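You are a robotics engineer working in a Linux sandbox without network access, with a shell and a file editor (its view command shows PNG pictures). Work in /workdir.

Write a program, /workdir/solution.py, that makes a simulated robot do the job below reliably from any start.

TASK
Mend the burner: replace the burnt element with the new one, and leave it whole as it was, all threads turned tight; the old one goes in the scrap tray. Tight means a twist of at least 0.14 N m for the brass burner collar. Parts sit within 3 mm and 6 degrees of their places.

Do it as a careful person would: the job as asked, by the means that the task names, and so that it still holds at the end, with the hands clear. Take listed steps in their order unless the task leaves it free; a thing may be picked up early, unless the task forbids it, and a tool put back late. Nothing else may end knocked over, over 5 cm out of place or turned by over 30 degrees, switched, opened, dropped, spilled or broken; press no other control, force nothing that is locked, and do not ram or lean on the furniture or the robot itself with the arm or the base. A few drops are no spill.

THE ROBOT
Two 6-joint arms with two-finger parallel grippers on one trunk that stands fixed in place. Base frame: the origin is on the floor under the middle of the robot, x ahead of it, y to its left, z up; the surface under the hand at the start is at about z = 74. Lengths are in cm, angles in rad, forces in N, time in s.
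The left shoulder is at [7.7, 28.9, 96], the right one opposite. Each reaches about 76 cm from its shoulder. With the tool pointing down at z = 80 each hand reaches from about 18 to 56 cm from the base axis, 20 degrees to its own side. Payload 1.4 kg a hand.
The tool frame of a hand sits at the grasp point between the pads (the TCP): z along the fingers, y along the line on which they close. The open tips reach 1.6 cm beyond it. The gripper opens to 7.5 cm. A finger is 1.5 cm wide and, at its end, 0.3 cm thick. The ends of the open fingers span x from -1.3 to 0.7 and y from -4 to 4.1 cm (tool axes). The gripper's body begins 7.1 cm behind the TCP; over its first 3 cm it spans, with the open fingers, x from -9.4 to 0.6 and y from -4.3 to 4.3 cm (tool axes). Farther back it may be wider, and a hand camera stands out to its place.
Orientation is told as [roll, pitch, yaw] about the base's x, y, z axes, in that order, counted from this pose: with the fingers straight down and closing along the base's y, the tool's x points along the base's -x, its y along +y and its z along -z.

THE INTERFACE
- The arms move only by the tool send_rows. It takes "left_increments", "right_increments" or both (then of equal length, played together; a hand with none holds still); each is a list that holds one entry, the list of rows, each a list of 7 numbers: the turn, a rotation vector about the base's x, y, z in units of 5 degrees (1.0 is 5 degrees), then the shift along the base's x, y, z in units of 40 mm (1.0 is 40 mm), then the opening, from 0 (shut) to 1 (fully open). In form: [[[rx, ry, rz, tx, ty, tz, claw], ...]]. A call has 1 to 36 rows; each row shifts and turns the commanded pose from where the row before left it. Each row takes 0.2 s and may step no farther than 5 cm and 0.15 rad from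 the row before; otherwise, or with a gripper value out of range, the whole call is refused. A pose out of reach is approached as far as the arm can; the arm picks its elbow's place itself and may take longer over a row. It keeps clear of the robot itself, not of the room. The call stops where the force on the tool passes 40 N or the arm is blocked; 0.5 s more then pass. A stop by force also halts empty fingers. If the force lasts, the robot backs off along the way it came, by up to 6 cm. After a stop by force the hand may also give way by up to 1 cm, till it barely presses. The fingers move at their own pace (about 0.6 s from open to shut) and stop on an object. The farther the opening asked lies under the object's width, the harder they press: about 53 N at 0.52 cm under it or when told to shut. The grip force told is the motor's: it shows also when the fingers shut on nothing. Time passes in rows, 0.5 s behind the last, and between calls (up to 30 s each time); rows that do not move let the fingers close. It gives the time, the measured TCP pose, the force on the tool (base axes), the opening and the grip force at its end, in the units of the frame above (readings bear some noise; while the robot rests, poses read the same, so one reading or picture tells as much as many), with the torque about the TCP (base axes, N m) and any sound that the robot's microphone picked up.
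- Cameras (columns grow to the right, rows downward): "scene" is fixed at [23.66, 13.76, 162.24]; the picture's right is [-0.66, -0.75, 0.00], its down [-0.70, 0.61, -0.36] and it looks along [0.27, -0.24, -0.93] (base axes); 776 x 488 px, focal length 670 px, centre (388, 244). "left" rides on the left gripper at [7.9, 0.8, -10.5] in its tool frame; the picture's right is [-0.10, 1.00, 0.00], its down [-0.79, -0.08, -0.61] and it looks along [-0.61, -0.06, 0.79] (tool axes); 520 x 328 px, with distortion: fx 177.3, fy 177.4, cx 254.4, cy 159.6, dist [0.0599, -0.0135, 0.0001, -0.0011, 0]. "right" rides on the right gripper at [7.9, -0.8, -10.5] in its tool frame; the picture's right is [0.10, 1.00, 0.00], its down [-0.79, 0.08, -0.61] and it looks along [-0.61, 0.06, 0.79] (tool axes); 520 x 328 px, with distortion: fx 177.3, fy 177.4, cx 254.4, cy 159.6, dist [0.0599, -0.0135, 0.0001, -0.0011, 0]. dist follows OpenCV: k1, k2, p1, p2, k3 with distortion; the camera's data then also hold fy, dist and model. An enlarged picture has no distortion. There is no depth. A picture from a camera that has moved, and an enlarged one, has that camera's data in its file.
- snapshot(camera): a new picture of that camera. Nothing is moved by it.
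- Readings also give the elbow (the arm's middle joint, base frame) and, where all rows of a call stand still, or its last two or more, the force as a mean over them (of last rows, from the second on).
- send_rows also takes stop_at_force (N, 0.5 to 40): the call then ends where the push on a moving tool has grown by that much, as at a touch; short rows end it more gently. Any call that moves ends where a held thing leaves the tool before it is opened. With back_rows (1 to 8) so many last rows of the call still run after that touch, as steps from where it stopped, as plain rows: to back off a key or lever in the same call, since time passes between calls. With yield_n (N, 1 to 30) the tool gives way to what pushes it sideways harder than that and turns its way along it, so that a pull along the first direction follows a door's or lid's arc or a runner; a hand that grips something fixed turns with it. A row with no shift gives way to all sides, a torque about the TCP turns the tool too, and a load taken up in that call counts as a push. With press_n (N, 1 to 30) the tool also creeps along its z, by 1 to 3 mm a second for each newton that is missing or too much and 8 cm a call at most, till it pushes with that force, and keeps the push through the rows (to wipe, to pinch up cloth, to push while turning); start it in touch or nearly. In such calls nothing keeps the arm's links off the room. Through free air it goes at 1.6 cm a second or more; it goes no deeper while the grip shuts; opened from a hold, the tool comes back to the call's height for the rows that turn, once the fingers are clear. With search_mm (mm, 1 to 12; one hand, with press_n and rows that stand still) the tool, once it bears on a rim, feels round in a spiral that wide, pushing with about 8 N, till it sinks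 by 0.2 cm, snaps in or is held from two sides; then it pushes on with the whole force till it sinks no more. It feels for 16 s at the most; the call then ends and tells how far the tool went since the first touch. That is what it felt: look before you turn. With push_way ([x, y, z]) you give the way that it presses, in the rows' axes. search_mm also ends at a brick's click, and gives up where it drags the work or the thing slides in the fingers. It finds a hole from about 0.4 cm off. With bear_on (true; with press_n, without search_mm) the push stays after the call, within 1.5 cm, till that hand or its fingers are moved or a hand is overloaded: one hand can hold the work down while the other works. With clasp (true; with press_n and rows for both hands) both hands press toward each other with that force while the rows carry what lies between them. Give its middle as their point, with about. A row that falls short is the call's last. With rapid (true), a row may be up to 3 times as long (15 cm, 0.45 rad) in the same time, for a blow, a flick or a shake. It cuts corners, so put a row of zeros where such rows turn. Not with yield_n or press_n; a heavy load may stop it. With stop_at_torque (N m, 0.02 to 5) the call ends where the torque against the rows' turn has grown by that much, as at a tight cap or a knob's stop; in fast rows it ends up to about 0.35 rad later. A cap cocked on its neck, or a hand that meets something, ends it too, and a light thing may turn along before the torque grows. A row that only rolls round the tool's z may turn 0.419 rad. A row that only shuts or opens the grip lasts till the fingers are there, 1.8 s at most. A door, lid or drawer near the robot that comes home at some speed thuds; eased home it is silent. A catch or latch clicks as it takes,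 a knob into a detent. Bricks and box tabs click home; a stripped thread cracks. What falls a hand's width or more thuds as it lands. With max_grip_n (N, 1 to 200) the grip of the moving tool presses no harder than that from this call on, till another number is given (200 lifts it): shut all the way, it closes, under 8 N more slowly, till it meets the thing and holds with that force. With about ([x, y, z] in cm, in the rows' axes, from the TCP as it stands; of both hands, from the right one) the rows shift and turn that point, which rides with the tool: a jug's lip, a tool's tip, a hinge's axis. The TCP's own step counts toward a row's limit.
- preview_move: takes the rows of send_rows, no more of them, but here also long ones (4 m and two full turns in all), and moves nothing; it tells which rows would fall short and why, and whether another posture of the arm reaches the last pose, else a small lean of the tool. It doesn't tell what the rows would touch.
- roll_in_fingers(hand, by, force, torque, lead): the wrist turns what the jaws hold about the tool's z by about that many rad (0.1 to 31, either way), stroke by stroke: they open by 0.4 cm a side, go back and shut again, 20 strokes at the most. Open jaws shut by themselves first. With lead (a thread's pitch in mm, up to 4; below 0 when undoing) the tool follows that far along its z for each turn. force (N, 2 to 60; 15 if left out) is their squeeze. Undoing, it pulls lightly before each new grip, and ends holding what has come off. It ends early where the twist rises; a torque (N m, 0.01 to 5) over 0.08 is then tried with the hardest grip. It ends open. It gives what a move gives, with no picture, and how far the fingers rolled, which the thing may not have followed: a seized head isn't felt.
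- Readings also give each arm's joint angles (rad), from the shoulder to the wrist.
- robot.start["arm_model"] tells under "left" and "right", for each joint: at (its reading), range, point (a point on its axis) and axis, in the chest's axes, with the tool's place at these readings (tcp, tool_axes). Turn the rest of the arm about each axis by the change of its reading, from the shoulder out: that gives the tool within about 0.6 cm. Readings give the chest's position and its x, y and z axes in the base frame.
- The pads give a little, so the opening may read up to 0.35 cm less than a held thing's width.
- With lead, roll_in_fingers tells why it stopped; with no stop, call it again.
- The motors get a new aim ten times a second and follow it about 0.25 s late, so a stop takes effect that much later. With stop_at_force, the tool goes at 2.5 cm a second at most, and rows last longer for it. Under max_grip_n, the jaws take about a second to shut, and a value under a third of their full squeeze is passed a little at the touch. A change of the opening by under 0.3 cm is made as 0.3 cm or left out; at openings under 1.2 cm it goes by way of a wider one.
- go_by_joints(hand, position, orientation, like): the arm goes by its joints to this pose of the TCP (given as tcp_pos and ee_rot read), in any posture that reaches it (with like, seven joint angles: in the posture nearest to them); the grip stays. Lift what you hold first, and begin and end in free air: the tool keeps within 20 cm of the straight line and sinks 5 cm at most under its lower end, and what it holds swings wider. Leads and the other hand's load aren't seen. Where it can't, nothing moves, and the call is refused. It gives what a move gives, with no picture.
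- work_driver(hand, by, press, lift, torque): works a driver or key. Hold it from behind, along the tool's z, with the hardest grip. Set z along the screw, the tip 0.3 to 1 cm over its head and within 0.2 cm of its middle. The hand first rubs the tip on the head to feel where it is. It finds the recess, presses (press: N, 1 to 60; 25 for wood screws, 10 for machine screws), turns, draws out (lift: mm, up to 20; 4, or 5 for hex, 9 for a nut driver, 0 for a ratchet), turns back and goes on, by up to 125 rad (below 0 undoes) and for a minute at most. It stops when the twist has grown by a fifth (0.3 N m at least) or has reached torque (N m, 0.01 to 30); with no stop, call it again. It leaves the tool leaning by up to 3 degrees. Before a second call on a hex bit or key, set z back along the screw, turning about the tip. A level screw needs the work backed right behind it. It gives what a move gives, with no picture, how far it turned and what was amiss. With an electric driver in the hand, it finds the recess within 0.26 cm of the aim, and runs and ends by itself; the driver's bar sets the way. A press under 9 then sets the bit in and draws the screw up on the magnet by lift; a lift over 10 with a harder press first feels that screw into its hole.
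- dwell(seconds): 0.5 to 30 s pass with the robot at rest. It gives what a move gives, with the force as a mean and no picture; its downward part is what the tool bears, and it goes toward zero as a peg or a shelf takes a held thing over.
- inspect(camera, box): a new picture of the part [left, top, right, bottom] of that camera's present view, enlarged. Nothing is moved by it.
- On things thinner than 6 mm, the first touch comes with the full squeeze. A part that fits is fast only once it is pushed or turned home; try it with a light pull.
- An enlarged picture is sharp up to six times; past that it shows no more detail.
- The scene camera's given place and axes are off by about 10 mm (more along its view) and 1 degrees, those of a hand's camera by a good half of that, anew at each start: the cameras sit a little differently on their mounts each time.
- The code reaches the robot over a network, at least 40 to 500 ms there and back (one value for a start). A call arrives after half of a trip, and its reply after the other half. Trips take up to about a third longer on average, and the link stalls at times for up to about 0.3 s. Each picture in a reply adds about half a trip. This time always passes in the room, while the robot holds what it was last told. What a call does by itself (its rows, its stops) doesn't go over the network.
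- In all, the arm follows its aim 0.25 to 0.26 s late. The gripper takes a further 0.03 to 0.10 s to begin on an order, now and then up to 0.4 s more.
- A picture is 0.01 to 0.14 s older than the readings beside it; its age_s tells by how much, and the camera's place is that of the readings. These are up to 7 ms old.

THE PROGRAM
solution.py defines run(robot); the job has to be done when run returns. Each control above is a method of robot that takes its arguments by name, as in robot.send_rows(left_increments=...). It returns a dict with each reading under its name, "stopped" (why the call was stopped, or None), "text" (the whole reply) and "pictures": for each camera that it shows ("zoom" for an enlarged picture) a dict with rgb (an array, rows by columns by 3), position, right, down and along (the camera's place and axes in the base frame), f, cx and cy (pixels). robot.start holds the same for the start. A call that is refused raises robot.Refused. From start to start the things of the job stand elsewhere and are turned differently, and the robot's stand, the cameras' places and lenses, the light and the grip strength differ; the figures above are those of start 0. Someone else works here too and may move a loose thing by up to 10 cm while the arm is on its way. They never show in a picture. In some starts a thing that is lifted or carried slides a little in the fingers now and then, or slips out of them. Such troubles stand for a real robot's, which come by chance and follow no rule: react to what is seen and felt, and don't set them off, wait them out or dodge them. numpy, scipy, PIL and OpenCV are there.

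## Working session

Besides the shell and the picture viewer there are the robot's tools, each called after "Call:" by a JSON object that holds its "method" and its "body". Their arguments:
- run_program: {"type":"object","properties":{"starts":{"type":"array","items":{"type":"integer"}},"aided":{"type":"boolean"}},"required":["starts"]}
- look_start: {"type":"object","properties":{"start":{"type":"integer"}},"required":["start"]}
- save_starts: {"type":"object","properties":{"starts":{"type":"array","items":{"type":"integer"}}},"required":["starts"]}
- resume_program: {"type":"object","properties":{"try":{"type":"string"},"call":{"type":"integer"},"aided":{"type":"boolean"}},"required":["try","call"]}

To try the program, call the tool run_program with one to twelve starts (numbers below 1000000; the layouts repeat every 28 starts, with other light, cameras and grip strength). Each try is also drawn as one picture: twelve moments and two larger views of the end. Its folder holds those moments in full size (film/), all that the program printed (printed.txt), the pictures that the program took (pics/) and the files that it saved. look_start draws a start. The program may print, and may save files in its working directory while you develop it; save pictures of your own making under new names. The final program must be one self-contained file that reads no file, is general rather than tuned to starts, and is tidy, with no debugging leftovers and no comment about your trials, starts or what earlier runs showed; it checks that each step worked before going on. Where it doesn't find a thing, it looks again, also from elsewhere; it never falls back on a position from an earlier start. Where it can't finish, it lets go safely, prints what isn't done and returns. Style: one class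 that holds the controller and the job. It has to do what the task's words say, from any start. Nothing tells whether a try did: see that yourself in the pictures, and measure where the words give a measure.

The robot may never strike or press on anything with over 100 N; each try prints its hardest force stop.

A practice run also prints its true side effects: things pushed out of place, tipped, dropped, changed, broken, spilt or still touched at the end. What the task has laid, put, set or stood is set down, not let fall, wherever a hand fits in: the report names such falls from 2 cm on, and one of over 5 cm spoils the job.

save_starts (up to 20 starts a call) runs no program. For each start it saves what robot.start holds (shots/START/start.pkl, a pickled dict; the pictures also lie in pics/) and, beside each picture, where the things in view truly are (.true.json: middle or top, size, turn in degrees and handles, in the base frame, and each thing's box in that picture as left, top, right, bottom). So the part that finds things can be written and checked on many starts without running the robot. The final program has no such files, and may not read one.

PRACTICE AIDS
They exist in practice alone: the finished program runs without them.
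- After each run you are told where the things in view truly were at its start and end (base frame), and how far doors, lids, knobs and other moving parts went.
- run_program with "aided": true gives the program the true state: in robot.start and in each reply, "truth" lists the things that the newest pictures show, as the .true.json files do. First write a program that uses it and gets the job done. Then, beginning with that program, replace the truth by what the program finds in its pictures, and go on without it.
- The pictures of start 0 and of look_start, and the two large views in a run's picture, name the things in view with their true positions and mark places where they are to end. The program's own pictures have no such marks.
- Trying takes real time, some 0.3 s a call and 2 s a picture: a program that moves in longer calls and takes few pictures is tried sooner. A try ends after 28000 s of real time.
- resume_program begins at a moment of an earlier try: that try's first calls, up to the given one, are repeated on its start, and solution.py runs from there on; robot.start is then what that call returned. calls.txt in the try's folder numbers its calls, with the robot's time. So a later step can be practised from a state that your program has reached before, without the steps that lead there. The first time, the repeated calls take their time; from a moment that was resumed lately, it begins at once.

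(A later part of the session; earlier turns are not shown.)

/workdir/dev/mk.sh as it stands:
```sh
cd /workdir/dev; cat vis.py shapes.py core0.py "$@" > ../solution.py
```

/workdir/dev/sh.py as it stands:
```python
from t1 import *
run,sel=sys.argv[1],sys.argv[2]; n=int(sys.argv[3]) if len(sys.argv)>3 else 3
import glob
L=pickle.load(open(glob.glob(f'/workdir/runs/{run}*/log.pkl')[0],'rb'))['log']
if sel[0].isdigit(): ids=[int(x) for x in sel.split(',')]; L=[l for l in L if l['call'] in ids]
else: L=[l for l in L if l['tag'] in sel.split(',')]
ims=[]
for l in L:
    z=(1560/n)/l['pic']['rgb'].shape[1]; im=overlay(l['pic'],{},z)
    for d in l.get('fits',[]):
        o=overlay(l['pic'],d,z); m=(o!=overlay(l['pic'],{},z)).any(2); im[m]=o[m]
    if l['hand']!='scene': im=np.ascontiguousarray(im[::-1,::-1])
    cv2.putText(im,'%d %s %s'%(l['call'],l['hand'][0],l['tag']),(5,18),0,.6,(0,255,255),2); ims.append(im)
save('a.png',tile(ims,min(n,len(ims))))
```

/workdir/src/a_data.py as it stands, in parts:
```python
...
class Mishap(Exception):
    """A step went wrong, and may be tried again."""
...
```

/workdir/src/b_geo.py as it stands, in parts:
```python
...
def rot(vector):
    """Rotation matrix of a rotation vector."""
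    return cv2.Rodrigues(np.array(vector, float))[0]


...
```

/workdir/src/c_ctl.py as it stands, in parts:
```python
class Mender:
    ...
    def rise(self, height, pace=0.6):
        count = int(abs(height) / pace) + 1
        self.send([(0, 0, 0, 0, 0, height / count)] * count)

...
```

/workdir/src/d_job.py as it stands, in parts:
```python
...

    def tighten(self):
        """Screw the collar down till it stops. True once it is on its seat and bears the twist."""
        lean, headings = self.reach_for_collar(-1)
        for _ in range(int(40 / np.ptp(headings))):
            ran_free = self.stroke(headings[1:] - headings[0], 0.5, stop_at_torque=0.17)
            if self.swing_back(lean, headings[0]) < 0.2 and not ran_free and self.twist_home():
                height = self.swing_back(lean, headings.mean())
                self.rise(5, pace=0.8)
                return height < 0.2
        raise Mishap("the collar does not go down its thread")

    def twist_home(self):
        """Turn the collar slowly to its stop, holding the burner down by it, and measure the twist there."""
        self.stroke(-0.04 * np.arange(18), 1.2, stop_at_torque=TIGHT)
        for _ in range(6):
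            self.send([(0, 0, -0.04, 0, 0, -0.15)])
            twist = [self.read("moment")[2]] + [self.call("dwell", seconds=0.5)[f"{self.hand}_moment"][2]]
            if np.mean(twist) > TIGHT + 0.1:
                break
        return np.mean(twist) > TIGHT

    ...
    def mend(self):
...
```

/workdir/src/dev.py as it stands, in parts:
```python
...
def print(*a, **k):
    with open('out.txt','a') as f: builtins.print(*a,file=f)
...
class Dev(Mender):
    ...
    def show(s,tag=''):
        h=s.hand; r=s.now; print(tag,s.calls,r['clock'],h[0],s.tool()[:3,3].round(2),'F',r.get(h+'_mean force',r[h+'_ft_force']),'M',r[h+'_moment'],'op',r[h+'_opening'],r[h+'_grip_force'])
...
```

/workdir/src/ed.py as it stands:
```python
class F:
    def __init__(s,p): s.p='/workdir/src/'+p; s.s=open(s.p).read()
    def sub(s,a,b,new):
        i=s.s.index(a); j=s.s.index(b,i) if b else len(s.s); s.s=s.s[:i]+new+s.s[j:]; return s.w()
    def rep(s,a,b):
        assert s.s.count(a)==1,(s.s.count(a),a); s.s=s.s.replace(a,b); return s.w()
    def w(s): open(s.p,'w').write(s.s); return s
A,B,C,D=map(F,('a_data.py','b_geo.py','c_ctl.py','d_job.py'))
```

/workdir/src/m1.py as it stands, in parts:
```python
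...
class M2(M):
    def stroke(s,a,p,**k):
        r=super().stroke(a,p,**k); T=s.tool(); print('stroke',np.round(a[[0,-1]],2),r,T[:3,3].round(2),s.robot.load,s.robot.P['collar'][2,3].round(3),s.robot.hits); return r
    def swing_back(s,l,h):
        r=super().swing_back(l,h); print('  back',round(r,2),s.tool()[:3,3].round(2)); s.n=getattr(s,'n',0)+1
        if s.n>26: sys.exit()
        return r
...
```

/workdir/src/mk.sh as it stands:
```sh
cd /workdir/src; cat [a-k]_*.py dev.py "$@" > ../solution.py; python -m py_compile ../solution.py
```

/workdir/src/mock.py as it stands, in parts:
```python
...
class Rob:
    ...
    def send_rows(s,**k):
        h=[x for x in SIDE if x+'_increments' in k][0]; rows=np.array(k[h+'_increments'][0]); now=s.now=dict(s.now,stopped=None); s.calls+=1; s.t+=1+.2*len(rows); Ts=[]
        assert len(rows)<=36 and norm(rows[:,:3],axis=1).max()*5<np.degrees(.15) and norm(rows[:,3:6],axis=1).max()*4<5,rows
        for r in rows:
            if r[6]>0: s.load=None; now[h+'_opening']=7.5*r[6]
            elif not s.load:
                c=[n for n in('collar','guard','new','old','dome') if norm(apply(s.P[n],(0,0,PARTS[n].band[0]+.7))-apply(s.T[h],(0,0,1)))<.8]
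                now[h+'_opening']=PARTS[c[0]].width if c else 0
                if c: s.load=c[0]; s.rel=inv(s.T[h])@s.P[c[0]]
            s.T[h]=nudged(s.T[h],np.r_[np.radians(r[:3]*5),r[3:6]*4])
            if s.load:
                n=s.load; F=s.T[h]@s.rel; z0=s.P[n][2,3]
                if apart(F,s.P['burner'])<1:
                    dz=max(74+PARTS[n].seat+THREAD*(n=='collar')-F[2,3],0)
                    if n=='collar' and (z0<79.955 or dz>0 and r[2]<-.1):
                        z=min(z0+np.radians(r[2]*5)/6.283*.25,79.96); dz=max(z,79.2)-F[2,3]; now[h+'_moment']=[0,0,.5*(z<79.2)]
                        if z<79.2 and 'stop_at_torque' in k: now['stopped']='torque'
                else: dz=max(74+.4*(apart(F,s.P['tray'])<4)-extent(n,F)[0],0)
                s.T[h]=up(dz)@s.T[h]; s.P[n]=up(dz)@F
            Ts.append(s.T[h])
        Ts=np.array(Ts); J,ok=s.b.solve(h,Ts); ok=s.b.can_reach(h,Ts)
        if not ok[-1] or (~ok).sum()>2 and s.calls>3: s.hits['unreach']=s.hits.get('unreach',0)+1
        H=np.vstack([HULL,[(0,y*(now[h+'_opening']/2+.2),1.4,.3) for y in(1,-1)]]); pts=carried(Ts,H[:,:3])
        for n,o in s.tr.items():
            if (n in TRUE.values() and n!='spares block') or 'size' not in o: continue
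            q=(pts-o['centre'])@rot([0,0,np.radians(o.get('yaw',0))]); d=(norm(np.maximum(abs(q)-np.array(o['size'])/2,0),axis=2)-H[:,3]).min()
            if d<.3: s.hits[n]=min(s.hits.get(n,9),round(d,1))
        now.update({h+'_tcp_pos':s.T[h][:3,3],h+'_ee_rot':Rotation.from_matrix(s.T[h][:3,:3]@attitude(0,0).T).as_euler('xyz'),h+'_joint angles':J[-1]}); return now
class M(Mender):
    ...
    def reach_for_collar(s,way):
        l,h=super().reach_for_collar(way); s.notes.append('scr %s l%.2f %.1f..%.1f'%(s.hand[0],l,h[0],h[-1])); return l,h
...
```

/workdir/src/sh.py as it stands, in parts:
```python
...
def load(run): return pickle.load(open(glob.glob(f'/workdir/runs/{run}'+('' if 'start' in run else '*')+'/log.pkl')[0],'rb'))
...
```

```bash
cd /workdir/src; python - <<'E'
from ed import *
D.sub("    def tighten(self):","    def twist_home(self):",'''    def tighten(self):
        """Screw the collar down till it stops. True once it is on its seat and bears the twist."""
        lean, headings = self.reach_for_collar(-1)
        at_stop = False
        for _ in range(int(40 / np.ptp(headings))):
            if at_stop and self.twist_home():
                height = self.swing_back(lean, headings.mean())
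                self.rise(5, pace=0.8)
                return height < 0.2
            ran_free = at_stop or self.stroke(headings[1:] - headings[0], 0.5, stop_at_torque=0.17)
            at_stop = self.swing_back(lean, headings[0]) < 0.2 and not ran_free
        raise Mishap("the collar does not go down its thread")

''')
m=F('mock.py')
m.rep("now[h+'_moment']=[0,0,.5*(z<79.2)]","now[h+'_moment']=[0,0,.5*(z<79.2001)]")
m.rep("            if d<.3:","""            if n=='leaflet':
                sx,sy,sz=np.array(o['size'])/2; sg=np.sign(((np.array([0,0,0])-o['centre'])@rot([0,0,np.radians(o['yaw'])]))[1]); nn=np.array([sg*sz,sy])/np.hypot(sy,sz)
                d=(np.maximum(norm(np.maximum(abs(q)-np.array(o['size'])/2,0),axis=2),q[...,1:]@nn-.5)-H[:,3]).min()
            if d<.3:""")
E
cat > x8.py <<'E'
def traced(name):
    f=getattr(Mender,name)
    def g(s,*a,**k):
        s.show('>'+name+' '+' '.join(x for x in a if isinstance(x,str)))
        return f(s,*a,**k)
    setattr(Dev,name,g)
for n in 'take put seat set_down release unscrew tighten twist_home find calibrate survey back_off wiggle try_pull let_go swing_back'.split(): traced(n)
def job(b): b.mend()
E
nproc; seq 0 27 | OMP_NUM_THREADS=1 xargs -P 4 -n 1 python mock.py 2>&1 | sed 's/np.float64//g' | sort -n
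```

```text
2
0 t594 calls 196 pics 125 cpu 17 {} dome>r (33,-7) l0.35 h0.1 | scr r l0.25 -1.2..1.2 | collar>r (37,4) l0.25 h0.1 | guard>r (41,-35) l0.40 h0.4 | old>r t l0.83 h-0.4 | new>r b l0.70 h-0.2
The burner is mended.
The burner is mended.
The burner is mended.
The burner is mended.
The burner is mended.
The burner is mended.
The burner is mended.
The burner is mended.
The burner is mended.
The burner is mended.
The burner is mended.
The burner is mended.
The burner is mended.
The burner is mended.
The burner is mended.
The burner is mended.
The burner is mended.
The burner is mended.
The burner is mended.
The burner is mended.
The burner is mended.
The burner is mended.
The burner is mended.
The burner is mended.
The burner is mended.
The burner is mended.
The burner is mended.
The burner is mended.
Trying again: the collar is not free yet.
1 t592 calls 196 pics 125 cpu 17 {} dome>r (35,-13) l0.35 h-0.1 | scr r l0.25 -1.2..1.2 | collar>r (45,-22) l0.25 h0.1 | guard>r (28,-3) l0.40 h0.1 | old>r t l0.45 h0.1 | new>r b l0.70 h0.4
2 t590 calls 196 pics 125 cpu 17 {} dome>r (29,-7) l0.35 h0.1 | scr r l0.25 -1.2..1.2 | collar>r (26,3) l0.25 h0.2 | guard>r (51,-2) l0.40 h-0.5 | old>r t l0.45 h0.2 | new>r b l0.70 h0.7
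3 t590 calls 196 pics 125 cpu 16 {} dome>r (30,-7) l0.35 h0.1 | scr r l0.25 -1.2..1.2 | collar>r (47,-26) l0.25 h0.1 | guard>r (26,2) l0.40 h0.3 | old>r t l0.45 h-0.1 | new>r b l0.70 h-0.2
4 t592 calls 196 pics 125 cpu 17 {} dome>r (38,-25) l0.35 h-0.0 | scr r l0.25 -1.2..1.2 | collar>r (34,6) l0.25 h-0.1 | guard>r (54,-31) l0.28 h-0.1 | old>r t l0.45 h-0.1 | new>r b l0.70 h-0.2
5 t593 calls 196 pics 125 cpu 16 {'unreach': 1} dome>r (26,-6) l0.35 h0.2 | scr r l0.25 -1.2..1.2 | collar>r (43,-1) l0.25 h-0.2 | guard>r (51,-41) l0.40 h0.0 | old>r t l0.45 h-0.1 | new>r b l0.70 h-0.7
6 t587 calls 196 pics 125 cpu 16 {} dome>r (30,-2) l0.35 h-0.1 | scr r l0.25 -1.2..1.2 | collar>r (49,-23) l0.25 h-0.1 | guard>r (52,-9) l0.28 h0.3 | old>r t l0.45 h-0.3 | new>r b l0.70 h0.4
7 t604 calls 197 pics 125 cpu 16 {} dome>r (39,0) l0.35 h0.0 | scr r l0.25 -1.2..1.2 | collar>r (43,-42) l0.25 h-0.1 | guard>r (38,9) l0.28 h0.1 | old>r t l0.45 h0.0 | new>r b l0.70 h-0.3
8 t594 calls 196 pics 125 cpu 18 {} dome>r (36,-4) l0.35 h-0.1 | scr r l0.25 -1.2..1.2 | collar>r (54,-20) l0.25 h0.0 | guard>r (27,14) l0.27 h0.0 | old>r t l0.45 h0.0 | new>r b l0.70 h0.3
9 t632 calls 202 pics 135 cpu 20 {} dome>r (34,-1) l0.48 h-0.0 | scr l l0.25 -1.2..1.2 | collar>l (52,18) l0.25 h-0.1 | guard>l (28,-9) l0.28 h0.0 | old>l t l0.70 h0.4 | new>r b l0.70 h0.0
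10 t593 calls 196 pics 125 cpu 17 {} dome>r (40,-27) l0.35 h0.1 | scr r l0.25 -1.2..1.2 | collar>r (39,-9) l0.25 h0.0 | guard>r (40,-37) l0.28 h-0.1 | old>r t l0.45 h0.1 | new>r b l0.70 h-0.7
11 t585 calls 196 pics 125 cpu 16 {} dome>r (40,-7) l0.35 h0.0 | scr r l0.25 -1.2..1.2 | collar>r (48,-30) l0.25 h0.0 | guard>r (49,-5) l0.27 h0.1 | old>r t l0.45 h0.0 | new>r b l0.70 h0.9
12 t593 calls 196 pics 125 cpu 18 {} dome>r (45,-1) l0.35 h0.1 | scr r l0.25 -1.2..1.2 | collar>r (43,-24) l0.25 h-0.1 | guard>r (38,6) l0.28 h0.1 | old>r t l0.58 h-0.3 | new>r b l0.70 h0.3
13 t597 calls 196 pics 125 cpu 13 {} dome>r (29,-6) l0.35 h0.0 | scr r l0.25 -1.2..1.2 | collar>r (26,3) l0.25 h0.2 | guard>r (26,13) l0.40 h0.2 | old>r t l0.45 h-0.1 | new>r b l0.70 h-0.5
14 t619 calls 196 pics 125 cpu 15 {'leaflet': (-1.0)} dome>r (37,-41) l0.35 h0.0 | scr r l0.25 -1.2..1.2 | collar>r (36,-51) l0.25 h-0.1 | guard>r (31,-33) l0.27 h-0.2 | old>r t l0.83 h-0.4 | new>r b l0.70 h-0.4
15 t589 calls 195 pics 125 cpu 17 {'leaflet': (-0.9)} dome>r (38,-23) l0.35 h0.1 | scr r l0.25 -1.2..1.2 | collar>r (35,-7) l0.25 h0.0 | guard>r (36,3) l0.28 h-0.0 | old>r t l0.45 h0.1 | new>r b l0.70 h-0.7
16 t656 calls 234 pics 143 cpu 18 {} dome>r (29,-2) l0.35 h-0.0 | scr r l0.25 0.0..1.6 | scr r l0.25 0.0..1.6 | collar>r (26,7) l0.25 h0.2 | guard>r (36,-43) l0.40 h-0.0 | old>r t l0.33 h-0.0
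17 t594 calls 196 pics 125 cpu 18 {} dome>r (41,-21) l0.35 h-0.1 | scr r l0.25 -1.2..1.2 | collar>r (34,-14) l0.25 h0.1 | guard>r (43,-30) l0.40 h-0.1 | old>r t l0.45 h-0.0 | new>r b l0.70 h-0.5
18 t619 calls 202 pics 135 cpu 20 {} dome>r (45,-4) l0.60 h0.0 | scr l l0.25 -1.2..1.2 | collar>l (35,19) l0.25 h-0.1 | guard>l (35,-9) l0.28 h0.1 | old>l t l0.45 h0.1 | new>l b l0.70 h-0.7
19 t596 calls 196 pics 125 cpu 16 {} dome>r (36,-9) l0.35 h-0.0 | scr r l0.25 -1.2..1.2 | collar>r (48,-40) l0.25 h-0.1 | guard>r (27,-5) l0.40 h0.3 | old>r t l0.45 h-0.0 | new>r b l0.70 h0.7
20 t620 calls 200 pics 135 cpu 21 {'unreach': 2} dome>r (42,-2) l0.35 h0.1 | scr r l0.25 -1.2..1.2 | collar>r (50,-8) l0.25 h-0.1 | guard>r (26,14) l0.28 h0.4 | old>l t l0.45 h-0.3 | new>l b l0.58 h-0.6
21 t588 calls 195 pics 125 cpu 17 {} dome>r (48,-21) l0.35 h-0.1 | scr r l0.25 -1.2..1.2 | collar>r (33,-5) l0.25 h0.1 | guard>r (55,-28) l0.28 h0.1 | old>r t l0.45 h0.2 | new>r b l0.70 h-0.8
22 t589 calls 196 pics 125 cpu 17 {} dome>r (34,-13) l0.35 h0.1 | scr r l0.25 -1.2..1.2 | collar>r (36,1) l0.25 h-0.0 | guard>r (56,-29) l0.27 h0.1 | old>r t l0.45 h-0.1 | new>r b l0.70 h0.1
23 t588 calls 196 pics 125 cpu 17 {} dome>r (29,-6) l0.35 h0.1 | scr r l0.25 -1.2..1.2 | collar>r (49,-5) l0.25 h-0.2 | guard>r (30,4) l0.28 h0.0 | old>r t l0.45 h-0.1 | new>r b l0.70 h0.3
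24 t600 calls 195 pics 125 cpu 17 {} dome>r (26,9) l0.35 h0.2 | scr r l0.25 -1.2..1.2 | collar>r (34,-47) l0.25 h-0.1 | guard>r (35,12) l0.27 h0.1 | old>r t l0.45 h-0.3 | new>r b l0.70 h0.4
25 t591 calls 196 pics 125 cpu 16 {} dome>r (36,-2) l0.35 h0.1 | scr r l0.25 -1.2..1.2 | collar>r (37,-20) l0.25 h-0.1 | guard>r (53,-22) l0.40 h-0.1 | old>r t l0.45 h0.1 | new>r b l0.70 h-0.6
26 t587 calls 195 pics 125 cpu 15 {} dome>r (39,-6) l0.35 h-0.1 | scr r l0.25 -1.2..1.2 | collar>r (40,-25) l0.25 h0.0 | guard>r (40,4) l0.28 h0.0 | old>r t l0.70 h0.6 | new>r b l0.70 h0.7
27 t587 calls 196 pics 125 cpu 14 {} dome>r (29,1) l0.35 h0.0 | scr r l0.25 -1.2..1.2 | collar>r (38,-23) l0.25 h0.1 | guard>r (30,11) l0.28 h-0.1 | old>r t l0.45 h-0.4 | new>r b l0.70 h-0.4
```

```bash
cd /workdir/src; sh mk.sh x8.py
```

```text
(no output)
```

Call:
{"method": "run_program", "body": {"starts": [3,1], "aided": true}}

```text
start 3: the program ran to its end; ended at 1597 s after 751 calls; force stops 0; side effects: none; picture: runs/023_start3/film.png
truly, at the start (base frame, cm): incense burner middle [41.1, -12.4, 77.1], turned -110.0 degrees; new element middle [31.1, -42.3, 75.2], turned -106.0 degrees; pierced copper dome middle [41.1, -12.4, 86.5], turned -110.0 degrees; brass burner collar middle [41.1, -12.4, 81.7], turned -110.0 degrees; scrap tray top [37.3, 8.0, 74.4], turned -90.0 degrees; scrap tray middle [37.3, 8.0, 75.1], turned -90.0 degrees; spares block middle [37.3, -36.5, 74.8], turned -90.0 degrees; leaflet middle [60.7, -27.6, 87.3], turned -88.0 degrees; kohl pencil box middle [45.3, 27.5, 74.8], turned -93.0 degrees; pink mailer right inner wall middle [33.1, 35.1, 74.1], turned to 0.0 degrees (shut 90.0, open 0.0); pink mailer right wall top middle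 [33.1, 38.5, 74.1], turned to 0.0 degrees (shut 90.0, open 0.0); nose pin box middle [52.5, 30.0, 74.9], turned -86.0 degrees
truly, at the end (base frame, cm): incense burner middle [41.1, -12.5, 77.1], turned -108.0 degrees; new element middle [41.0, -12.5, 80.4], turned -108.0 degrees; pierced copper dome middle [41.2, -12.5, 86.5], turned -108.0 degrees; brass burner collar middle [41.1, -12.5, 81.7], turned -168.0 degrees; burnt element middle [37.5, 8.5, 75.6], turned -91.0 degrees; scrap tray top [37.3, 8.0, 74.4], turned -90.0 degrees; pink mailer right inner wall middle [33.1, 35.1, 74.1], turned to 0.0 degrees (shut 90.0, open 0.0); spares block middle [37.3, -36.5, 74.8], turned -90.0 degrees; pink mailer right wall top middle [33.1, 38.5, 74.1], turned to 0.0 degrees (shut 90.0, open 0.0); pink mailer right outer wall middle [33.1, 42.0, 74.1], turned to -0.0 degrees (shut 90.0, open 0.0); pink mailer right front ear middle [24.4, 43.0, 74.1], turned to -0.0 degrees (shut 90.0, open 0.0); pink mailer right back ear middle [41.7, 43.0, 74.1], turned to 0.0 degrees (shut 90.0, open 0.0); kohl pencil box middle [45.3, 27.5, 74.8], turned -93.0 degrees; nose pin box middle [52.5, 30.0, 74.9], turned -86.0 degrees; leaflet middle [60.7, -27.6, 87.3], turned -88.0 degrees; pink mailer middle [33.1, 55.0, 74.1], turned -90.0 degrees
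truly, parts that move: pink mailer right inner wall turns from 90 (shut) to 0 (open) degrees: 0 at the start, 0 to 0 on the way, 0 at the end; pink mailer right wall top turns from 90 (shut) to 0 (open) degrees: 0 at the start, 0 to 0 on the way, 0 at the end; pink mailer right outer wall turns from 90 (shut) to 0 (open) degrees: -0 at the start, -0 to -0 on the way, -0 at the end; pink mailer right front ear turns from 90 (shut) to 0 (open) degrees: -0 at the start, -0 to -0 on the way, -0 at the end; pink mailer right back ear turns from 90 (shut) to 0 (open) degrees: 0 at the start, 0 to 0 on the way, 0 at the end; pink mailer right lid wing turns from 90 (shut) to 0 (open) degrees: 0 at the start, 0 to 0 on the way, 0 at the end; pink mailer front wall turns from 90 (shut) to 0 (open) degrees: 0 at the start, 0 to 0 on the way, 0 at the end; pink mailer back wall turns from 90 (shut) to 0 (open) degrees: -0 at the start, -0 to -0 on the way, -0 at the end

start 1: the program ran to its end; ended at 3088 s after 1401 calls; force stops 0; side effects: none; picture: runs/023_start1/film.png
truly, at the start (base frame, cm): incense burner middle [47.4, -7.9, 77.1], turned -116.0 degrees; new element middle [50.8, -38.4, 75.2], turned -29.0 degrees; pierced copper dome middle [47.4, -7.9, 86.5], turned -116.0 degrees; brass burner collar middle [47.4, -7.9, 81.7], turned -116.0 degrees; scrap tray top [37.3, 8.0, 74.4], turned -90.0 degrees; scrap tray middle [37.3, 8.0, 75.1], turned -90.0 degrees; spares block middle [37.3, -36.5, 74.8], turned -90.0 degrees; kohl pencil box middle [45.3, 27.5, 74.8], turned -93.0 degrees; pink mailer right inner wall middle [33.1, 35.1, 74.1], turned to 0.0 degrees (shut 90.0, open 0.0); leaflet middle [68.3, -11.8, 87.3],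 turned -92.0 degrees; pink mailer right wall top middle [33.1, 38.5, 74.1], turned to 0.0 degrees (shut 90.0, open 0.0); nose pin box middle [52.5, 30.0, 74.9], turned -86.0 degrees; pink mailer right outer wall middle [33.1, 42.0, 74.1], turned to -0.0 degrees (shut 90.0, open 0.0); pink mailer right front ear middle [24.4, 43.0, 74.1], turned to -0.0 degrees (shut 90.0, open 0.0)
truly, at the end (base frame, cm): incense burner middle [47.5, -7.9, 77.1], turned -116.0 degrees; new element middle [50.8, -38.4, 75.2], turned -29.0 degrees; steel incense dish middle [47.6, -7.7, 82.4], turned -115.0 degrees; pierced copper dome middle [44.4, -20.0, 76.9], turned -134.0 degrees; brass burner collar middle [47.5, -7.8, 82.5], turned -74.0 degrees; scrap tray top [37.3, 8.0, 74.4], turned -90.0 degrees; spares block middle [37.3, -36.5, 74.8], turned -90.0 degrees; pink mailer right inner wall middle [33.1, 35.1, 74.1], turned to 0.0 degrees (shut 90.0, open 0.0); pink mailer right wall top middle [33.1, 38.5, 74.1], turned to 0.0 degrees (shut 90.0, open 0.0); pink mailer right outer wall middle [33.1, 42.0, 74.1], turned to -0.0 degrees (shut 90.0, open 0.0); pink mailer right front ear middle [24.4, 43.0, 74.1], turned to -0.0 degrees (shut 90.0, open 0.0); pink mailer right back ear middle [41.8, 43.0, 74.1], turned to 0.0 degrees (shut 90.0, open 0.0); kohl pencil box middle [45.3, 27.5, 74.8], turned -93.0 degrees; nose pin box middle [52.5, 30.0, 74.9], turned -86.0 degrees; pink mailer middle [33.1, 55.0, 74.1], turned -90.0 degrees; pink mailer right lid wing middle [50.6, 44.0, 74.1], turned to 0.0 degrees (shut 90.0, open 0.0)
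truly, parts that move: pink mailer right inner wall turns from 90 (shut) to 0 (open) degrees: 0 at the start, 0 to 0 on the way, 0 at the end; pink mailer right wall top turns from 90 (shut) to 0 (open) degrees: 0 at the start, 0 to 0 on the way, 0 at the end; pink mailer right outer wall turns from 90 (shut) to 0 (open) degrees: -0 at the start, -0 to -0 on the way, -0 at the end; pink mailer right front ear turns from 90 (shut) to 0 (open) degrees: -0 at the start, -0 to -0 on the way, -0 at the end; pink mailer right back ear turns from 90 (shut) to 0 (open) degrees: 0 at the start, 0 to 0 on the way, 0 at the end; pink mailer right lid wing turns from 90 (shut) to 0 (open) degrees: 0 at the start, 0 to 0 on the way, 0 at the end; pink mailer front wall turns from 90 (shut) to 0 (open) degrees: 0 at the start, 0 to 0 on the way, 0 at the end
```

```bash
cd /workdir/runs; grep -v "^   obs" 023_start3/out.txt | cut -c1-130 | awk '!/swing_back/' ; echo; grep -v "^   obs" 023_start1/out.txt | awk '!/swing_back/'| cut -c1-130 | head -40
```

```text
>find burner 0 0.0 r [ 28.76 -16.98  99.2 ] F [0.4, 0.1, 1.3] M [-0.02, -0.03, 0.03] op 7.51 0.1
>find tray 6 7.0 r [ 34.97 -18.63  99.76] F [-0.3, -0.2, -0.2] M [0.06, 0.01, -0.01] op 7.51 0.1
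>calibrate  6 7.0 r [ 34.97 -18.63  99.76] F [-0.3, -0.2, -0.2] M [0.06, 0.01, -0.01] op 7.51 0.1
>find new 24 43.3 r [ 34.9  -18.73  99.95] F [-0.4, -0.4, -0.4] M [-0.02, -0.02, 0.04] op 3.0 0.0
>calibrate  40 78.0 l [ 31.96  34.05 103.92] F [0.6, -0.4, 0.3] M [0.06, -0.04, 0.0] op 7.51 0.0
>survey  78 149.4 r [ 42.39 -13.22 100.05] F [-1.6, -1.1, -1.0] M [0.0, -0.03, 0.05] op 3.0 0.1
>take dome table 82 165.5 r [ 30.28  -6.52 100.04] F [-1.3, -0.3, -1.0] M [0.02, -0.01, 0.01] op 3.0 0.2
>put table 93 183.8 r [ 41.18 -13.19  91.37] F [-1.0, 0.1, -1.0] M [-0.01, 0.0, 0.02] op 1.29 27.8
>set_down  96 190.7 r [30.64 -7.43 82.29] F [0.4, -0.5, 0.5] M [-0.01, 0.0, -0.01] op 1.29 27.7
>release table 98 195.6 r [30.77 -7.24 79.74] F [-0.4, -1.1, 4.5] M [0.03, 0.08, 0.0] op 1.29 28.1
>unscrew  101 200.0 r [30.72 -7.29 83.16] F [-0.3, 0.4, -1.3] M [-0.02, 0.02, 0.03] op 3.11 0.0
Trying again: the collar does not come up its thread.
>back_off  220 490.0 r [ 42.05 -12.38  82.67] F [-1.1, -0.7, 0.6] M [0.03, 0.01, 0.02] op 7.44 0.1
>unscrew  222 494.8 r [ 41.87 -12.31  88.33] F [0.1, 0.3, -0.9] M [0.03, -0.02, -0.01] op 7.44 0.1
Trying again: the collar does not come up its thread.
>back_off  340 777.5 r [ 42.14 -12.28  82.76] F [-1.3, 0.1, 0.0] M [-0.01, -0.01, 0.02] op 7.44 0.2
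>unscrew  342 782.3 r [ 41.95 -12.38  88.47] F [0.2, -0.5, -1.0] M [0.01, -0.02, 0.01] op 7.44 0.1
>take collar table 446 1026.8 r [ 42.13 -12.64  87.63] F [0.9, 0.0, -1.2] M [0.0, 0.0, 0.02] op 7.51 0.1
>try_pull  453 1039.0 r [ 42.01 -12.5   82.59] F [0.53, 0.19, 0.65] M [-0.01, 0.04, 0.04] op 5.81 32.1
>put table 456 1043.8 r [ 41.68 -12.58  87.92] F [-0.1, 1.0, -2.7] M [0.01, -0.04, 0.04] op 5.81 31.6
>set_down  459 1050.5 r [ 38.69 -25.09  79.61] F [-0.2, 0.5, -1.1] M [-0.04, 0.08, 0.0] op 5.81 31.7
>release table 463 1058.7 r [ 38.4  -25.04  76.34] F [-2.4, 0.1, 7.3] M [-0.2, -0.02, -0.07] op 5.81 32.3
>take guard table 466 1063.7 r [ 38.72 -25.04  81.93] F [0.1, 0.5, -1.0] M [-0.02, -0.02, -0.04] op 7.51 0.1
>put table 473 1077.1 r [ 41.73 -12.56  85.56] F [0.5, 0.6, -1.4] M [0.0, -0.01, -0.01] op 4.62 23.1
>set_down  476 1084.5 r [27.36  2.3  79.4 ] F [-0.3, -1.1, -0.2] M [-0.02, 0.02, 0.01] op 4.62 23.7
>release table 479 1091.6 r [27.51  2.49 76.49] F [-1.6, -0.2, 6.1] M [-0.15, -0.07, 0.0] op 4.62 24.2
>take old tray 482 1096.2 r [27.44  2.26 80.31] F [0.4, -0.1, -1.0] M [0.01, -0.01, 0.05] op 6.33 0.2
>put tray 491 1112.2 r [ 41.55 -12.79  84.42] F [1.2, 0.8, -1.4] M [0.05, -0.02, -0.05] op 3.51 46.6
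Trying again: the tray is not where it was.
>back_off  495 1118.8 r [39.27  6.96 79.85] F [-1.0, -0.4, 0.1] M [-0.01, 0.05, -0.01] op 3.51 46.8
>find tray 496 1123.1 r [39.21  6.81 82.48] F [0.3, -0.1, -1.4] M [0.0, 0.01, 0.02] op 3.51 47.2
>put tray 499 1125.7 r [34.47  1.35 90.36] F [3.1, 2.4, -1.0] M [0.0, 0.0, -0.04] op 3.51 47.5
>set_down  503 1132.3 r [38.44  8.33 79.88] F [-0.3, -1.2, 0.1] M [0.01, 0.0, 0.01] op 3.51 46.7
>release tray 506 1139.8 r [38.16  8.65 77.25] F [0.5, -1.6, 2.9] M [-0.08, 0.08, -0.02] op 3.51 47.2
>take new burner 509 1143.6 r [37.85  8.39 79.68] F [0.7, 0.1, -1.2] M [0.03, 0.01, 0.01] op 5.29 0.1
Trying again: the new element is not where it was.
>back_off  512 1155.2 l [41.5  36.11 81.31] F [-0.1, -0.4, -0.1] M [-0.03, 0.0, -0.02] op 5.29 0.1
>find new 514 1161.0 l [41.61 35.95 87.19] F [-0.5, 0.2, -0.2] M [-0.05, -0.02, -0.02] op 5.29 0.2
>take new burner 534 1194.1 l [ 36.04   1.56 100.14] F [-1.8, 1.4, -1.1] M [-0.01, 0.0, -0.03] op 5.29 0.1
>put burner 543 1216.4 r [ 31.21 -42.16  78.53] F [0.3, 0.5, -1.1] M [-0.04, 0.02, 0.03] op 3.48 59.2
>seat  546 1223.0 r [ 42.08 -11.85  85.69] F [-0.8, -1.4, -1.3] M [0.02, -0.02, -0.01] op 3.48 58.9
>release burner 566 1246.6 r [ 41.9  -11.95  81.88] F [-0.1, 0.3, 2.2] M [0.07, -0.08, 0.03] op 3.48 59.0
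>take guard burner 570 1252.0 r [ 42.   -11.98  84.84] F [-0.2, -0.4, -0.4] M [0.0, -0.02, 0.01] op 5.25 0.1
>put burner 582 1275.5 r [27.43  1.84 78.27] F [-0.6, -0.4, -0.5] M [0.02, -0.01, 0.0] op 4.62 23.4
>seat  585 1281.3 r [ 41.73 -12.78  86.58] F [1.9, 0.7, -2.3] M [0.01, -0.08, 0.04] op 4.62 23.7
>release burner 596 1295.6 r [ 41.86 -12.86  82.51] F [-0.2, 0.2, 4.1] M [0.14, 0.04, -0.01] op 4.62 23.3
>take collar burner 600 1302.0 r [ 41.87 -12.84  86.52] F [-0.4, -1.5, -0.3] M [0.04, -0.02, 0.02] op 6.33 0.1
>put burner 612 1321.6 r [ 37.78 -25.11  78.12] F [0.2, -0.1, -2.5] M [-0.04, -0.02, -0.03] op 5.85 34.6
>seat  615 1326.6 r [ 42.05 -12.92  88.63] F [-2.3, -1.7, -1.9] M [0.0, -0.04, 0.01] op 5.85 34.6
>release burner 627 1343.8 r [ 41.95 -12.65  82.74] F [2.7, 0.7, 5.6] M [-0.13, 0.1, -0.03] op 5.85 34.4
>tighten  631 1350.5 r [ 41.99 -12.59  88.35] F [-0.1, -0.9, -0.7] M [0.02, -0.01, 0.0] op 7.44 0.0
  !! 694 stopped in row 3 (right hand): the torque grew by the amount asked; the commanded pose is now the measured one ['stopped 
>twist_home  700 1513.5 r [ 42.07 -13.03  82.06] F [0.3, 0.3, 0.0] M [-0.03, 0.08, -0.01] op 7.51 0.1
  !! 702 stopped in row 5 (right hand): the torque grew by the amount asked; the commanded pose is now the measured one ['stopped 
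>take dome burner 710 1531.4 r [ 41.78 -12.83  86.98] F [0.1, -0.7, -0.8] M [-0.01, -0.01, 0.01] op 7.47 0.0
>put burner 722 1548.8 r [30.79 -7.06 81.36] F [-0.3, -0.2, -0.5] M [0.01, 0.0, 0.02] op 1.26 27.5
>seat  725 1554.0 r [ 41.94 -12.23  92.74] F [-1.6, -1.5, -0.4] M [-0.01, 0.02, 0.0] op 1.26 27.5
>release burner 744 1579.6 r [ 42.04 -12.72  89.31] F [-0.4, 0.1, 2.5] M [0.08, -0.03, 0.03] op 1.26 27.7
The burner is mended.
>let_go  748 1586.2 r [ 42.25 -12.69  92.92] F [-4.7, -3.0, -1.0] M [0.0, -0.06, -0.01] op 3.07 0.0
>back_off  748 1586.2 r [ 42.25 -12.69  92.92] F [-4.7, -3.0, -1.0] M [0.0, -0.06, -0.01] op 3.07 0.0
END calls 751 clock 1597.1 real 1795 cpu 121

>find burner 0 0.0 r [ 32.98 -21.72  99.21] F [0.5, 0.6, -0.4] M [-0.01, 0.0, 0.0] op 7.49 0.1
>find tray 5 6.9 r [ 33.53 -19.28 100.3 ] F [2.0, -0.7, 0.9] M [-0.01, 0.04, 0.0] op 7.49 0.1
>calibrate  5 6.9 r [ 33.53 -19.28 100.3 ] F [2.0, -0.7, 0.9] M [-0.01, 0.04, 0.0] op 7.49 0.1
>find new 23 37.7 r [ 34.66 -18.73  99.79] F [1.6, 0.3, 0.4] M [0.02, 0.03, 0.03] op 2.99 0.0
>survey  26 41.2 r [ 34.54 -18.86  99.93] F [-0.3, 0.4, 1.0] M [-0.03, 0.05, 0.03] op 2.99 0.0
>take dome table 30 49.1 r [31.43 -5.01 99.93] F [0.2, -0.2, -1.2] M [0.01, -0.03, 0.0] op 2.99 0.0
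>put table 43 69.3 r [45.73 -7.91 91.67] F [0.8, -0.7, -0.9] M [0.02, -0.02, 0.03] op 1.27 30.1
>set_down  46 75.8 r [ 42.4  -19.99  82.78] F [0.1, 0.4, -0.5] M [0.0, 0.01, 0.01] op 1.27 30.1
>release table 49 81.8 r [ 42.88 -19.97  79.9 ] F [-1.5, 0.7, 6.4] M [0.05, 0.06, 0.0] op 1.27 29.8
>unscrew  52 86.0 r [ 42.62 -20.06  83.02] F [0.4, 0.1, 0.1] M [0.02, 0.0, 0.01] op 3.07 0.0
Trying again: the collar does not come up its thread.
>back_off  177 372.0 r [45.73 -6.71 82.3 ] F [-1.5, -0.6, -0.8] M [0.03, -0.03, -0.01] op 7.46 0.0
>unscrew  179 376.5 r [45.92 -6.58 88.43] F [0.5, 0.2, -0.6] M [0.02, 0.03, 0.01] op 7.46 0.0
Trying again: the collar does not come up its thread.
>back_off  302 658.5 r [46.   -6.74 82.55] F [-0.8, -0.2, -0.5] M [0.07, 0.02, 0.0] op 7.49 0.1
>unscrew  304 663.1 r [46.04 -6.65 88.55] F [0.3, -0.5, -0.8] M [0.06, 0.0, 0.04] op 7.49 0.1
Trying again: the collar does not come up its thread.
>back_off  435 955.5 r [45.95 -6.73 82.33] F [1.0, 1.3, -0.4] M [0.0, -0.02, -0.01] op 7.49 0.0
>unscrew  437 960.1 r [46.01 -6.77 88.43] F [6.4, 4.5, 0.4] M [-0.01, 0.02, -0.07] op 7.49 0.0
Trying again: the collar does not come up its thread.
>back_off  579 1267.8 r [46.08 -6.79 82.45] F [2.1, 1.3, 0.8] M [0.02, 0.05, 0.01] op 7.46 0.1
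>unscrew  581 1272.4 r [46.06 -6.72 88.55] F [-0.5, -0.3, -0.6] M [0.01, 0.0, 0.02] op 7.46 0.0
Trying again: the collar does not come up its thread.
>back_off  711 1563.3 r [46.12 -6.8  82.69] F [0.8, 1.2, -1.0] M [0.02, 0.01, 0.01] op 7.46 0.1
>unscrew  713 1569.6 r [45.95 -6.81 88.26] F [0.4, -1.0, -0.4] M [0.01, -0.02, 0.05] op 7.46 0.1
Trying again: the collar does not come up its thread.
>back_off  854 1875.5 r [46.04 -6.77 82.49] F [0.4, 0.0, 1.1] M [0.02, 0.01, -0.03] op 7.49 0.0
>unscrew  856 1880.1 r [45.98 -6.85 88.01] F [-0.2, 0.2, -0.7] M [0.02, -0.01, -0.02] op 7.49 0.1
Trying again: the collar does not come up its thread.
>back_off  989 2175.5 r [46.03 -6.91 82.31] F [-4.6, -2.3, -0.7] M [0.0, -0.05, -0.04] op 7.49 0.1
>unscrew  991 2180.0 r [45.88 -6.75 88.27] F [-0.2, -1.3, -1.7] M [-0.01, -0.05, 0.04] op 7.49 0.0
Trying again: the collar does not come up its thread.
>back_off  1128 2479.8 r [46.18 -6.72 82.53] F [0.9, -0.3, 0.1] M [-0.01, 0.0, 0.03] op 7.46 0.0
>unscrew  1130 2484.4 r [46.06 -6.86 88.07] F [0.1, 0.1, -0.6] M [0.03, -0.05, 0.04] op 7.46 0.1
Trying again: the collar does not come up its thread.
>back_off  1269 2786.7 r [46.06 -6.91 82.53] F [3.0, 2.8, -0.7] M [0.02, 0.03, 0.01] op 7.46 0.1
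>unscrew  1271 2791.2 r [46.16 -6.79 88.72] F [-0.3, -0.8, -1.1] M [0.02, 0.01, 0.02] op 7.46 0.2
Trying again: the collar does not come up its thread.
Giving up: a step failed again and again. Not done: unscrew the collar; take out the guard ring and the dish; put the burnt elemen
>let_go  1398 3076.8 r [46.16 -6.78 82.68] F [-0.4, 1.0, -0.1] M [0.05, -0.01, 0.01] op 7.49 0.1
```

View /workdir/runs/023_start3/film.png

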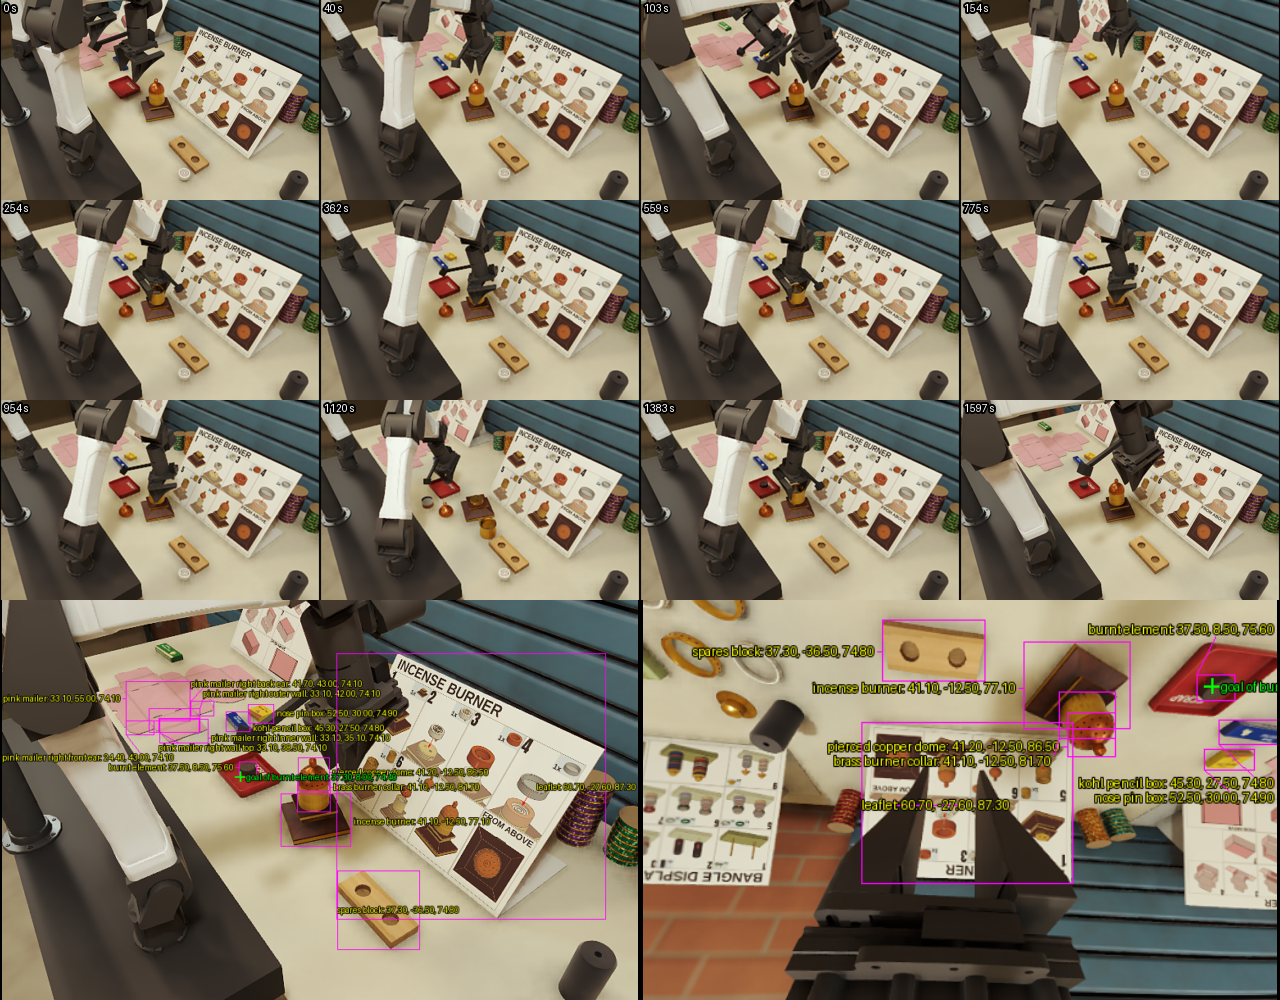

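```bash
cd /workdir/runs; awk '$2>=101 && $2<=200' 023_start3/out.txt | grep obs | cut -c1-150 | head -50; cd ../src; python - <<'E'
from off import *
for r in ('023_start3','023_start1'):
    D=load(r); L=D['log']
    print([ (l['call'],round(L[i+1]['stack']['collar'][2,3]-5.2,2), round(l['truth'].get('brass burner collar',{'centre':[0,0,0]})['centre'][2]-81.75,2)) for i,l in enumerate(L[:-1]) if l.get('name')=='collar' and 'collar' in L[i+1]['stack'] and (l['call']<260 or 600<l['call']<760)].__repr__().replace('np.float64',''))
E
python sh.py 023_start3 165-185 3
```

```text
   obs 101 dome  0.90  [31.07 -6.9  74.17] t0.4 y90 true [30.3, -6.9, 76.9] t0 y-89 err [ 0.77 -0.02  0.17]
   obs 103 burner  0.89  [ 41.92 -12.9   74.  ] t0.1 y69 true [41.1, -12.4, 77.1] t0 y-110 err [ 0.83 -0.5   0.  ]
   obs 105 burner  0.87  [ 41.94 -12.9   74.  ] t0.1 y69 true [41.1, -12.4, 77.1] t0 y-110 err [ 0.85 -0.5   0.  ]
   obs 107 burner  0.89  [ 41.94 -12.88  74.  ] t0.1 y69 true [41.1, -12.4, 77.1] t0 y-110 err [ 0.84 -0.48  0.  ]
   obs 112 burner  0.88  [ 41.95 -12.85  74.  ] t0.1 y69 true [41.1, -12.4, 77.1] t0 y-110 err [ 0.85 -0.45  0.  ]
   obs 113 collar S 0.85  [ 41.99 -12.87  79.21] t0.2 y69 true [41.1, -12.4, 81.8] t0 y23 err [ 0.89 -0.48 -0.04]
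   obs 119 burner  0.85  [ 41.93 -12.76  74.  ] t0.1 y69 true [41.1, -12.4, 77.1] t0 y-110 err [ 0.83 -0.36  0.  ]
   obs 120 collar S 0.85  [ 41.97 -12.78  79.22] t0.1 y69 true [41.1, -12.4, 81.9] t0 y157 err [ 0.87 -0.39 -0.13]
   obs 126 burner  0.79  [ 41.97 -12.73  74.  ] t0.1 y69 true [41.1, -12.4, 77.1] t0 y-110 err [ 0.87 -0.33  0.  ]
   obs 127 collar S 0.83  [ 42.03 -12.75  79.23] t0.2 y69 true [41.1, -12.4, 82.0] t0 y-69 err [ 0.93 -0.35 -0.22]
   obs 132 burner  0.75  [ 42.03 -12.63  74.  ] t0.1 y69 true [41.1, -12.4, 77.1] t0 y-110 err [ 0.93 -0.23  0.  ]
   obs 133 collar S 0.83  [ 42.12 -12.64  79.24] t0.4 y69 true [41.1, -12.4, 82.1] t0 y65 err [ 1.01 -0.25 -0.31]
   obs 140 burner  0.71  [ 42.07 -12.55  74.  ] t0.1 y69 true [41.1, -12.4, 77.1] t0 y-110 err [ 0.98 -0.15  0.  ]
   obs 141 collar S 0.82  [ 42.18 -12.55  79.27] t0.4 y69 true [41.1, -12.4, 82.2] t0 y-163 err [ 1.06 -0.16 -0.38]
   obs 147 burner  0.69  [ 42.1  -12.53  74.  ] t0.1 y69 true [41.1, -12.4, 77.1] t0 y-110 err [ 1.   -0.13  0.  ]
   obs 148 collar S 0.78  [ 42.22 -12.53  79.29] t0.4 y69 true [41.1, -12.4, 82.3] t0 y-30 err [ 1.1  -0.14 -0.46]
   obs 154 burner  0.58  [ 42.13 -12.54  74.  ] t0.1 y69 true [41.1, -12.5, 77.1] t0 y-110 err [ 1.04 -0.04  0.  ]
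   obs 155 collar S 0.81  [ 42.26 -12.51  79.46] t0.3 y69 true [41.1, -12.5, 82.4] t0 y104 err [ 1.14 -0.01 -0.39]
   obs 160 burner  0.73  [ 42.18 -12.55  74.01] t0.1 y70 true [41.1, -12.5, 77.1] t0 y-110 err [ 1.09 -0.05  0.01]
   obs 161 collar S 0.80  [ 42.33 -12.51  79.49] t0.4 y70 true [41.1, -12.5, 82.5] t0 y-122 err [ 1.22 -0.02 -0.46]
   obs 167 burner  0.62  [ 42.17 -12.48  74.01] t0.1 y70 true [41.1, -12.5, 77.1] t0 y-110 err [1.08 0.02 0.01]
   obs 168 collar S 0.78  [ 42.28 -12.44  79.68] t0.2 y70 true [41.1, -12.5, 82.5] t0 y12 err [ 1.17  0.05 -0.27]
   obs 174 burner  0.72  [ 42.17 -12.47  74.01] t0.1 y70 true [41.1, -12.5, 77.1] t0 y-110 err [1.08 0.03 0.01]
   obs 175 collar S 0.82  [ 42.26 -12.43  79.69] t0.2 y70 true [41.1, -12.4, 82.5] t0 y146 err [ 1.16 -0.03 -0.26]
   obs 180 burner  0.72  [ 42.19 -12.52  74.01] t0.1 y70 true [41.1, -12.5, 77.1] t0 y-110 err [ 1.1  -0.02  0.01]
   obs 181 collar S 0.79  [ 42.28 -12.48  79.69] t0.2 y70 true [41.1, -12.5, 82.5] t0 y-79 err [ 1.17  0.02 -0.26]
   obs 187 burner  0.74  [ 42.25 -12.54  74.01] t0.1 y69 true [41.1, -12.5, 77.1] t0 y-110 err [ 1.16 -0.04  0.01]
   obs 188 collar S 0.79  [ 42.34 -12.5   79.7 ] t0.3 y69 true [41.1, -12.4, 82.5] t0 y55 err [ 1.23 -0.11 -0.25]
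   obs 194 burner  0.73  [ 42.24 -12.49  74.01] t0.1 y70 true [41.1, -12.5, 77.1] t0 y-110 err [1.14 0.01 0.01]
   obs 195 collar S 0.82  [ 42.33 -12.46  79.7 ] t0.3 y70 true [41.2, -12.5, 82.5] t0 y-171 err [ 1.12  0.04 -0.25]
   obs 200 burner  0.73  [ 42.24 -12.56  74.01] t0.1 y70 true [41.1, -12.5, 77.1] t0 y-110 err [ 1.14 -0.06  0.01]
[(113, (0.01), 0.05), (120, (0.02), 0.15), (127, (0.03), 0.25), (133, (0.04), 0.35), (141, (0.06), 0.45), (148, (0.09), 0.55), (155, (0.25), 0.65), (161, (0.28), 0.75), (168, (0.47), 0.75), (175, (0.49), 0.75), (181, (0.49), 0.75), (188, (0.49), 0.75), (195, (0.49), 0.75), (201, (0.49), 0.75), (207, (0.49), 0.75), (213, (0.5), 0.75), (219, (0.49), 0.75), (234, (0.49), 0.75), (241, (0.5), 0.75), (247, (0.5), 0.75), (254, (0.51), 0.75), (627, (0.69), 0.75), (631, (0.73), 0.75), (643, (0.68), 0.65), (650, (0.62), 0.55), (658, (0.47), 0.45), (665, (0.43), 0.35), (671, (0.36), 0.25), (678, (0.16), 0.15), (684, (0.14), 0.05), (691, (0.11), -0.05), (698, (0.1), -0.05), (708, (0.04), -0.05)]
[(68, (0.02), 0.05), (75, (0.02), 0.15), (82, (0.02), 0.25), (88, (0.03), 0.35), (96, (0.05), 0.45), (103, (0.09), 0.55), (109, (0.12), 0.65), (116, (0.16), 0.75), (122, (0.19), 0.75), (129, (0.22), 0.75), (136, (0.23), 0.75), (142, (0.24), 0.75), (149, (0.27), 0.75), (155, (0.27), 0.75), (161, (0.28), 0.75), (169, (0.28), 0.75), (175, (0.28), 0.75), (191, (0.29), 0.75), (197, (0.3), 0.75), (206, (0.3), 0.75), (214, (0.3), 0.75), (221, (0.29), 0.75), (227, (0.3), 0.75), (233, (0.3), 0.75), (239, (0.32), 0.75), (245, (0.33), 0.75), (251, (0.34), 0.75), (258, (0.35), 0.75), (607, (0.36), 0.75), (614, (0.36), 0.75), (621, (0.37), 0.75), (629, (0.37), 0.75), (636, (0.37), 0.75), (642, (0.36), 0.75), (649, (0.37), 0.75), (657, (0.38), 0.75), (665, (0.37), 0.75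), (671, (0.38), 0.75), (679, (0.39), 0.75), (687, (0.39), 0.75), (695, (0.39), 0.75), (703, (0.38), 0.75), (711, (0.39), 0.75), (725, (0.38), 0.75), (731, (0.39), 0.75), (739, (0.39), 0.75), (748, (0.38), 0.75), (757, (0.39), 0.75)]
```

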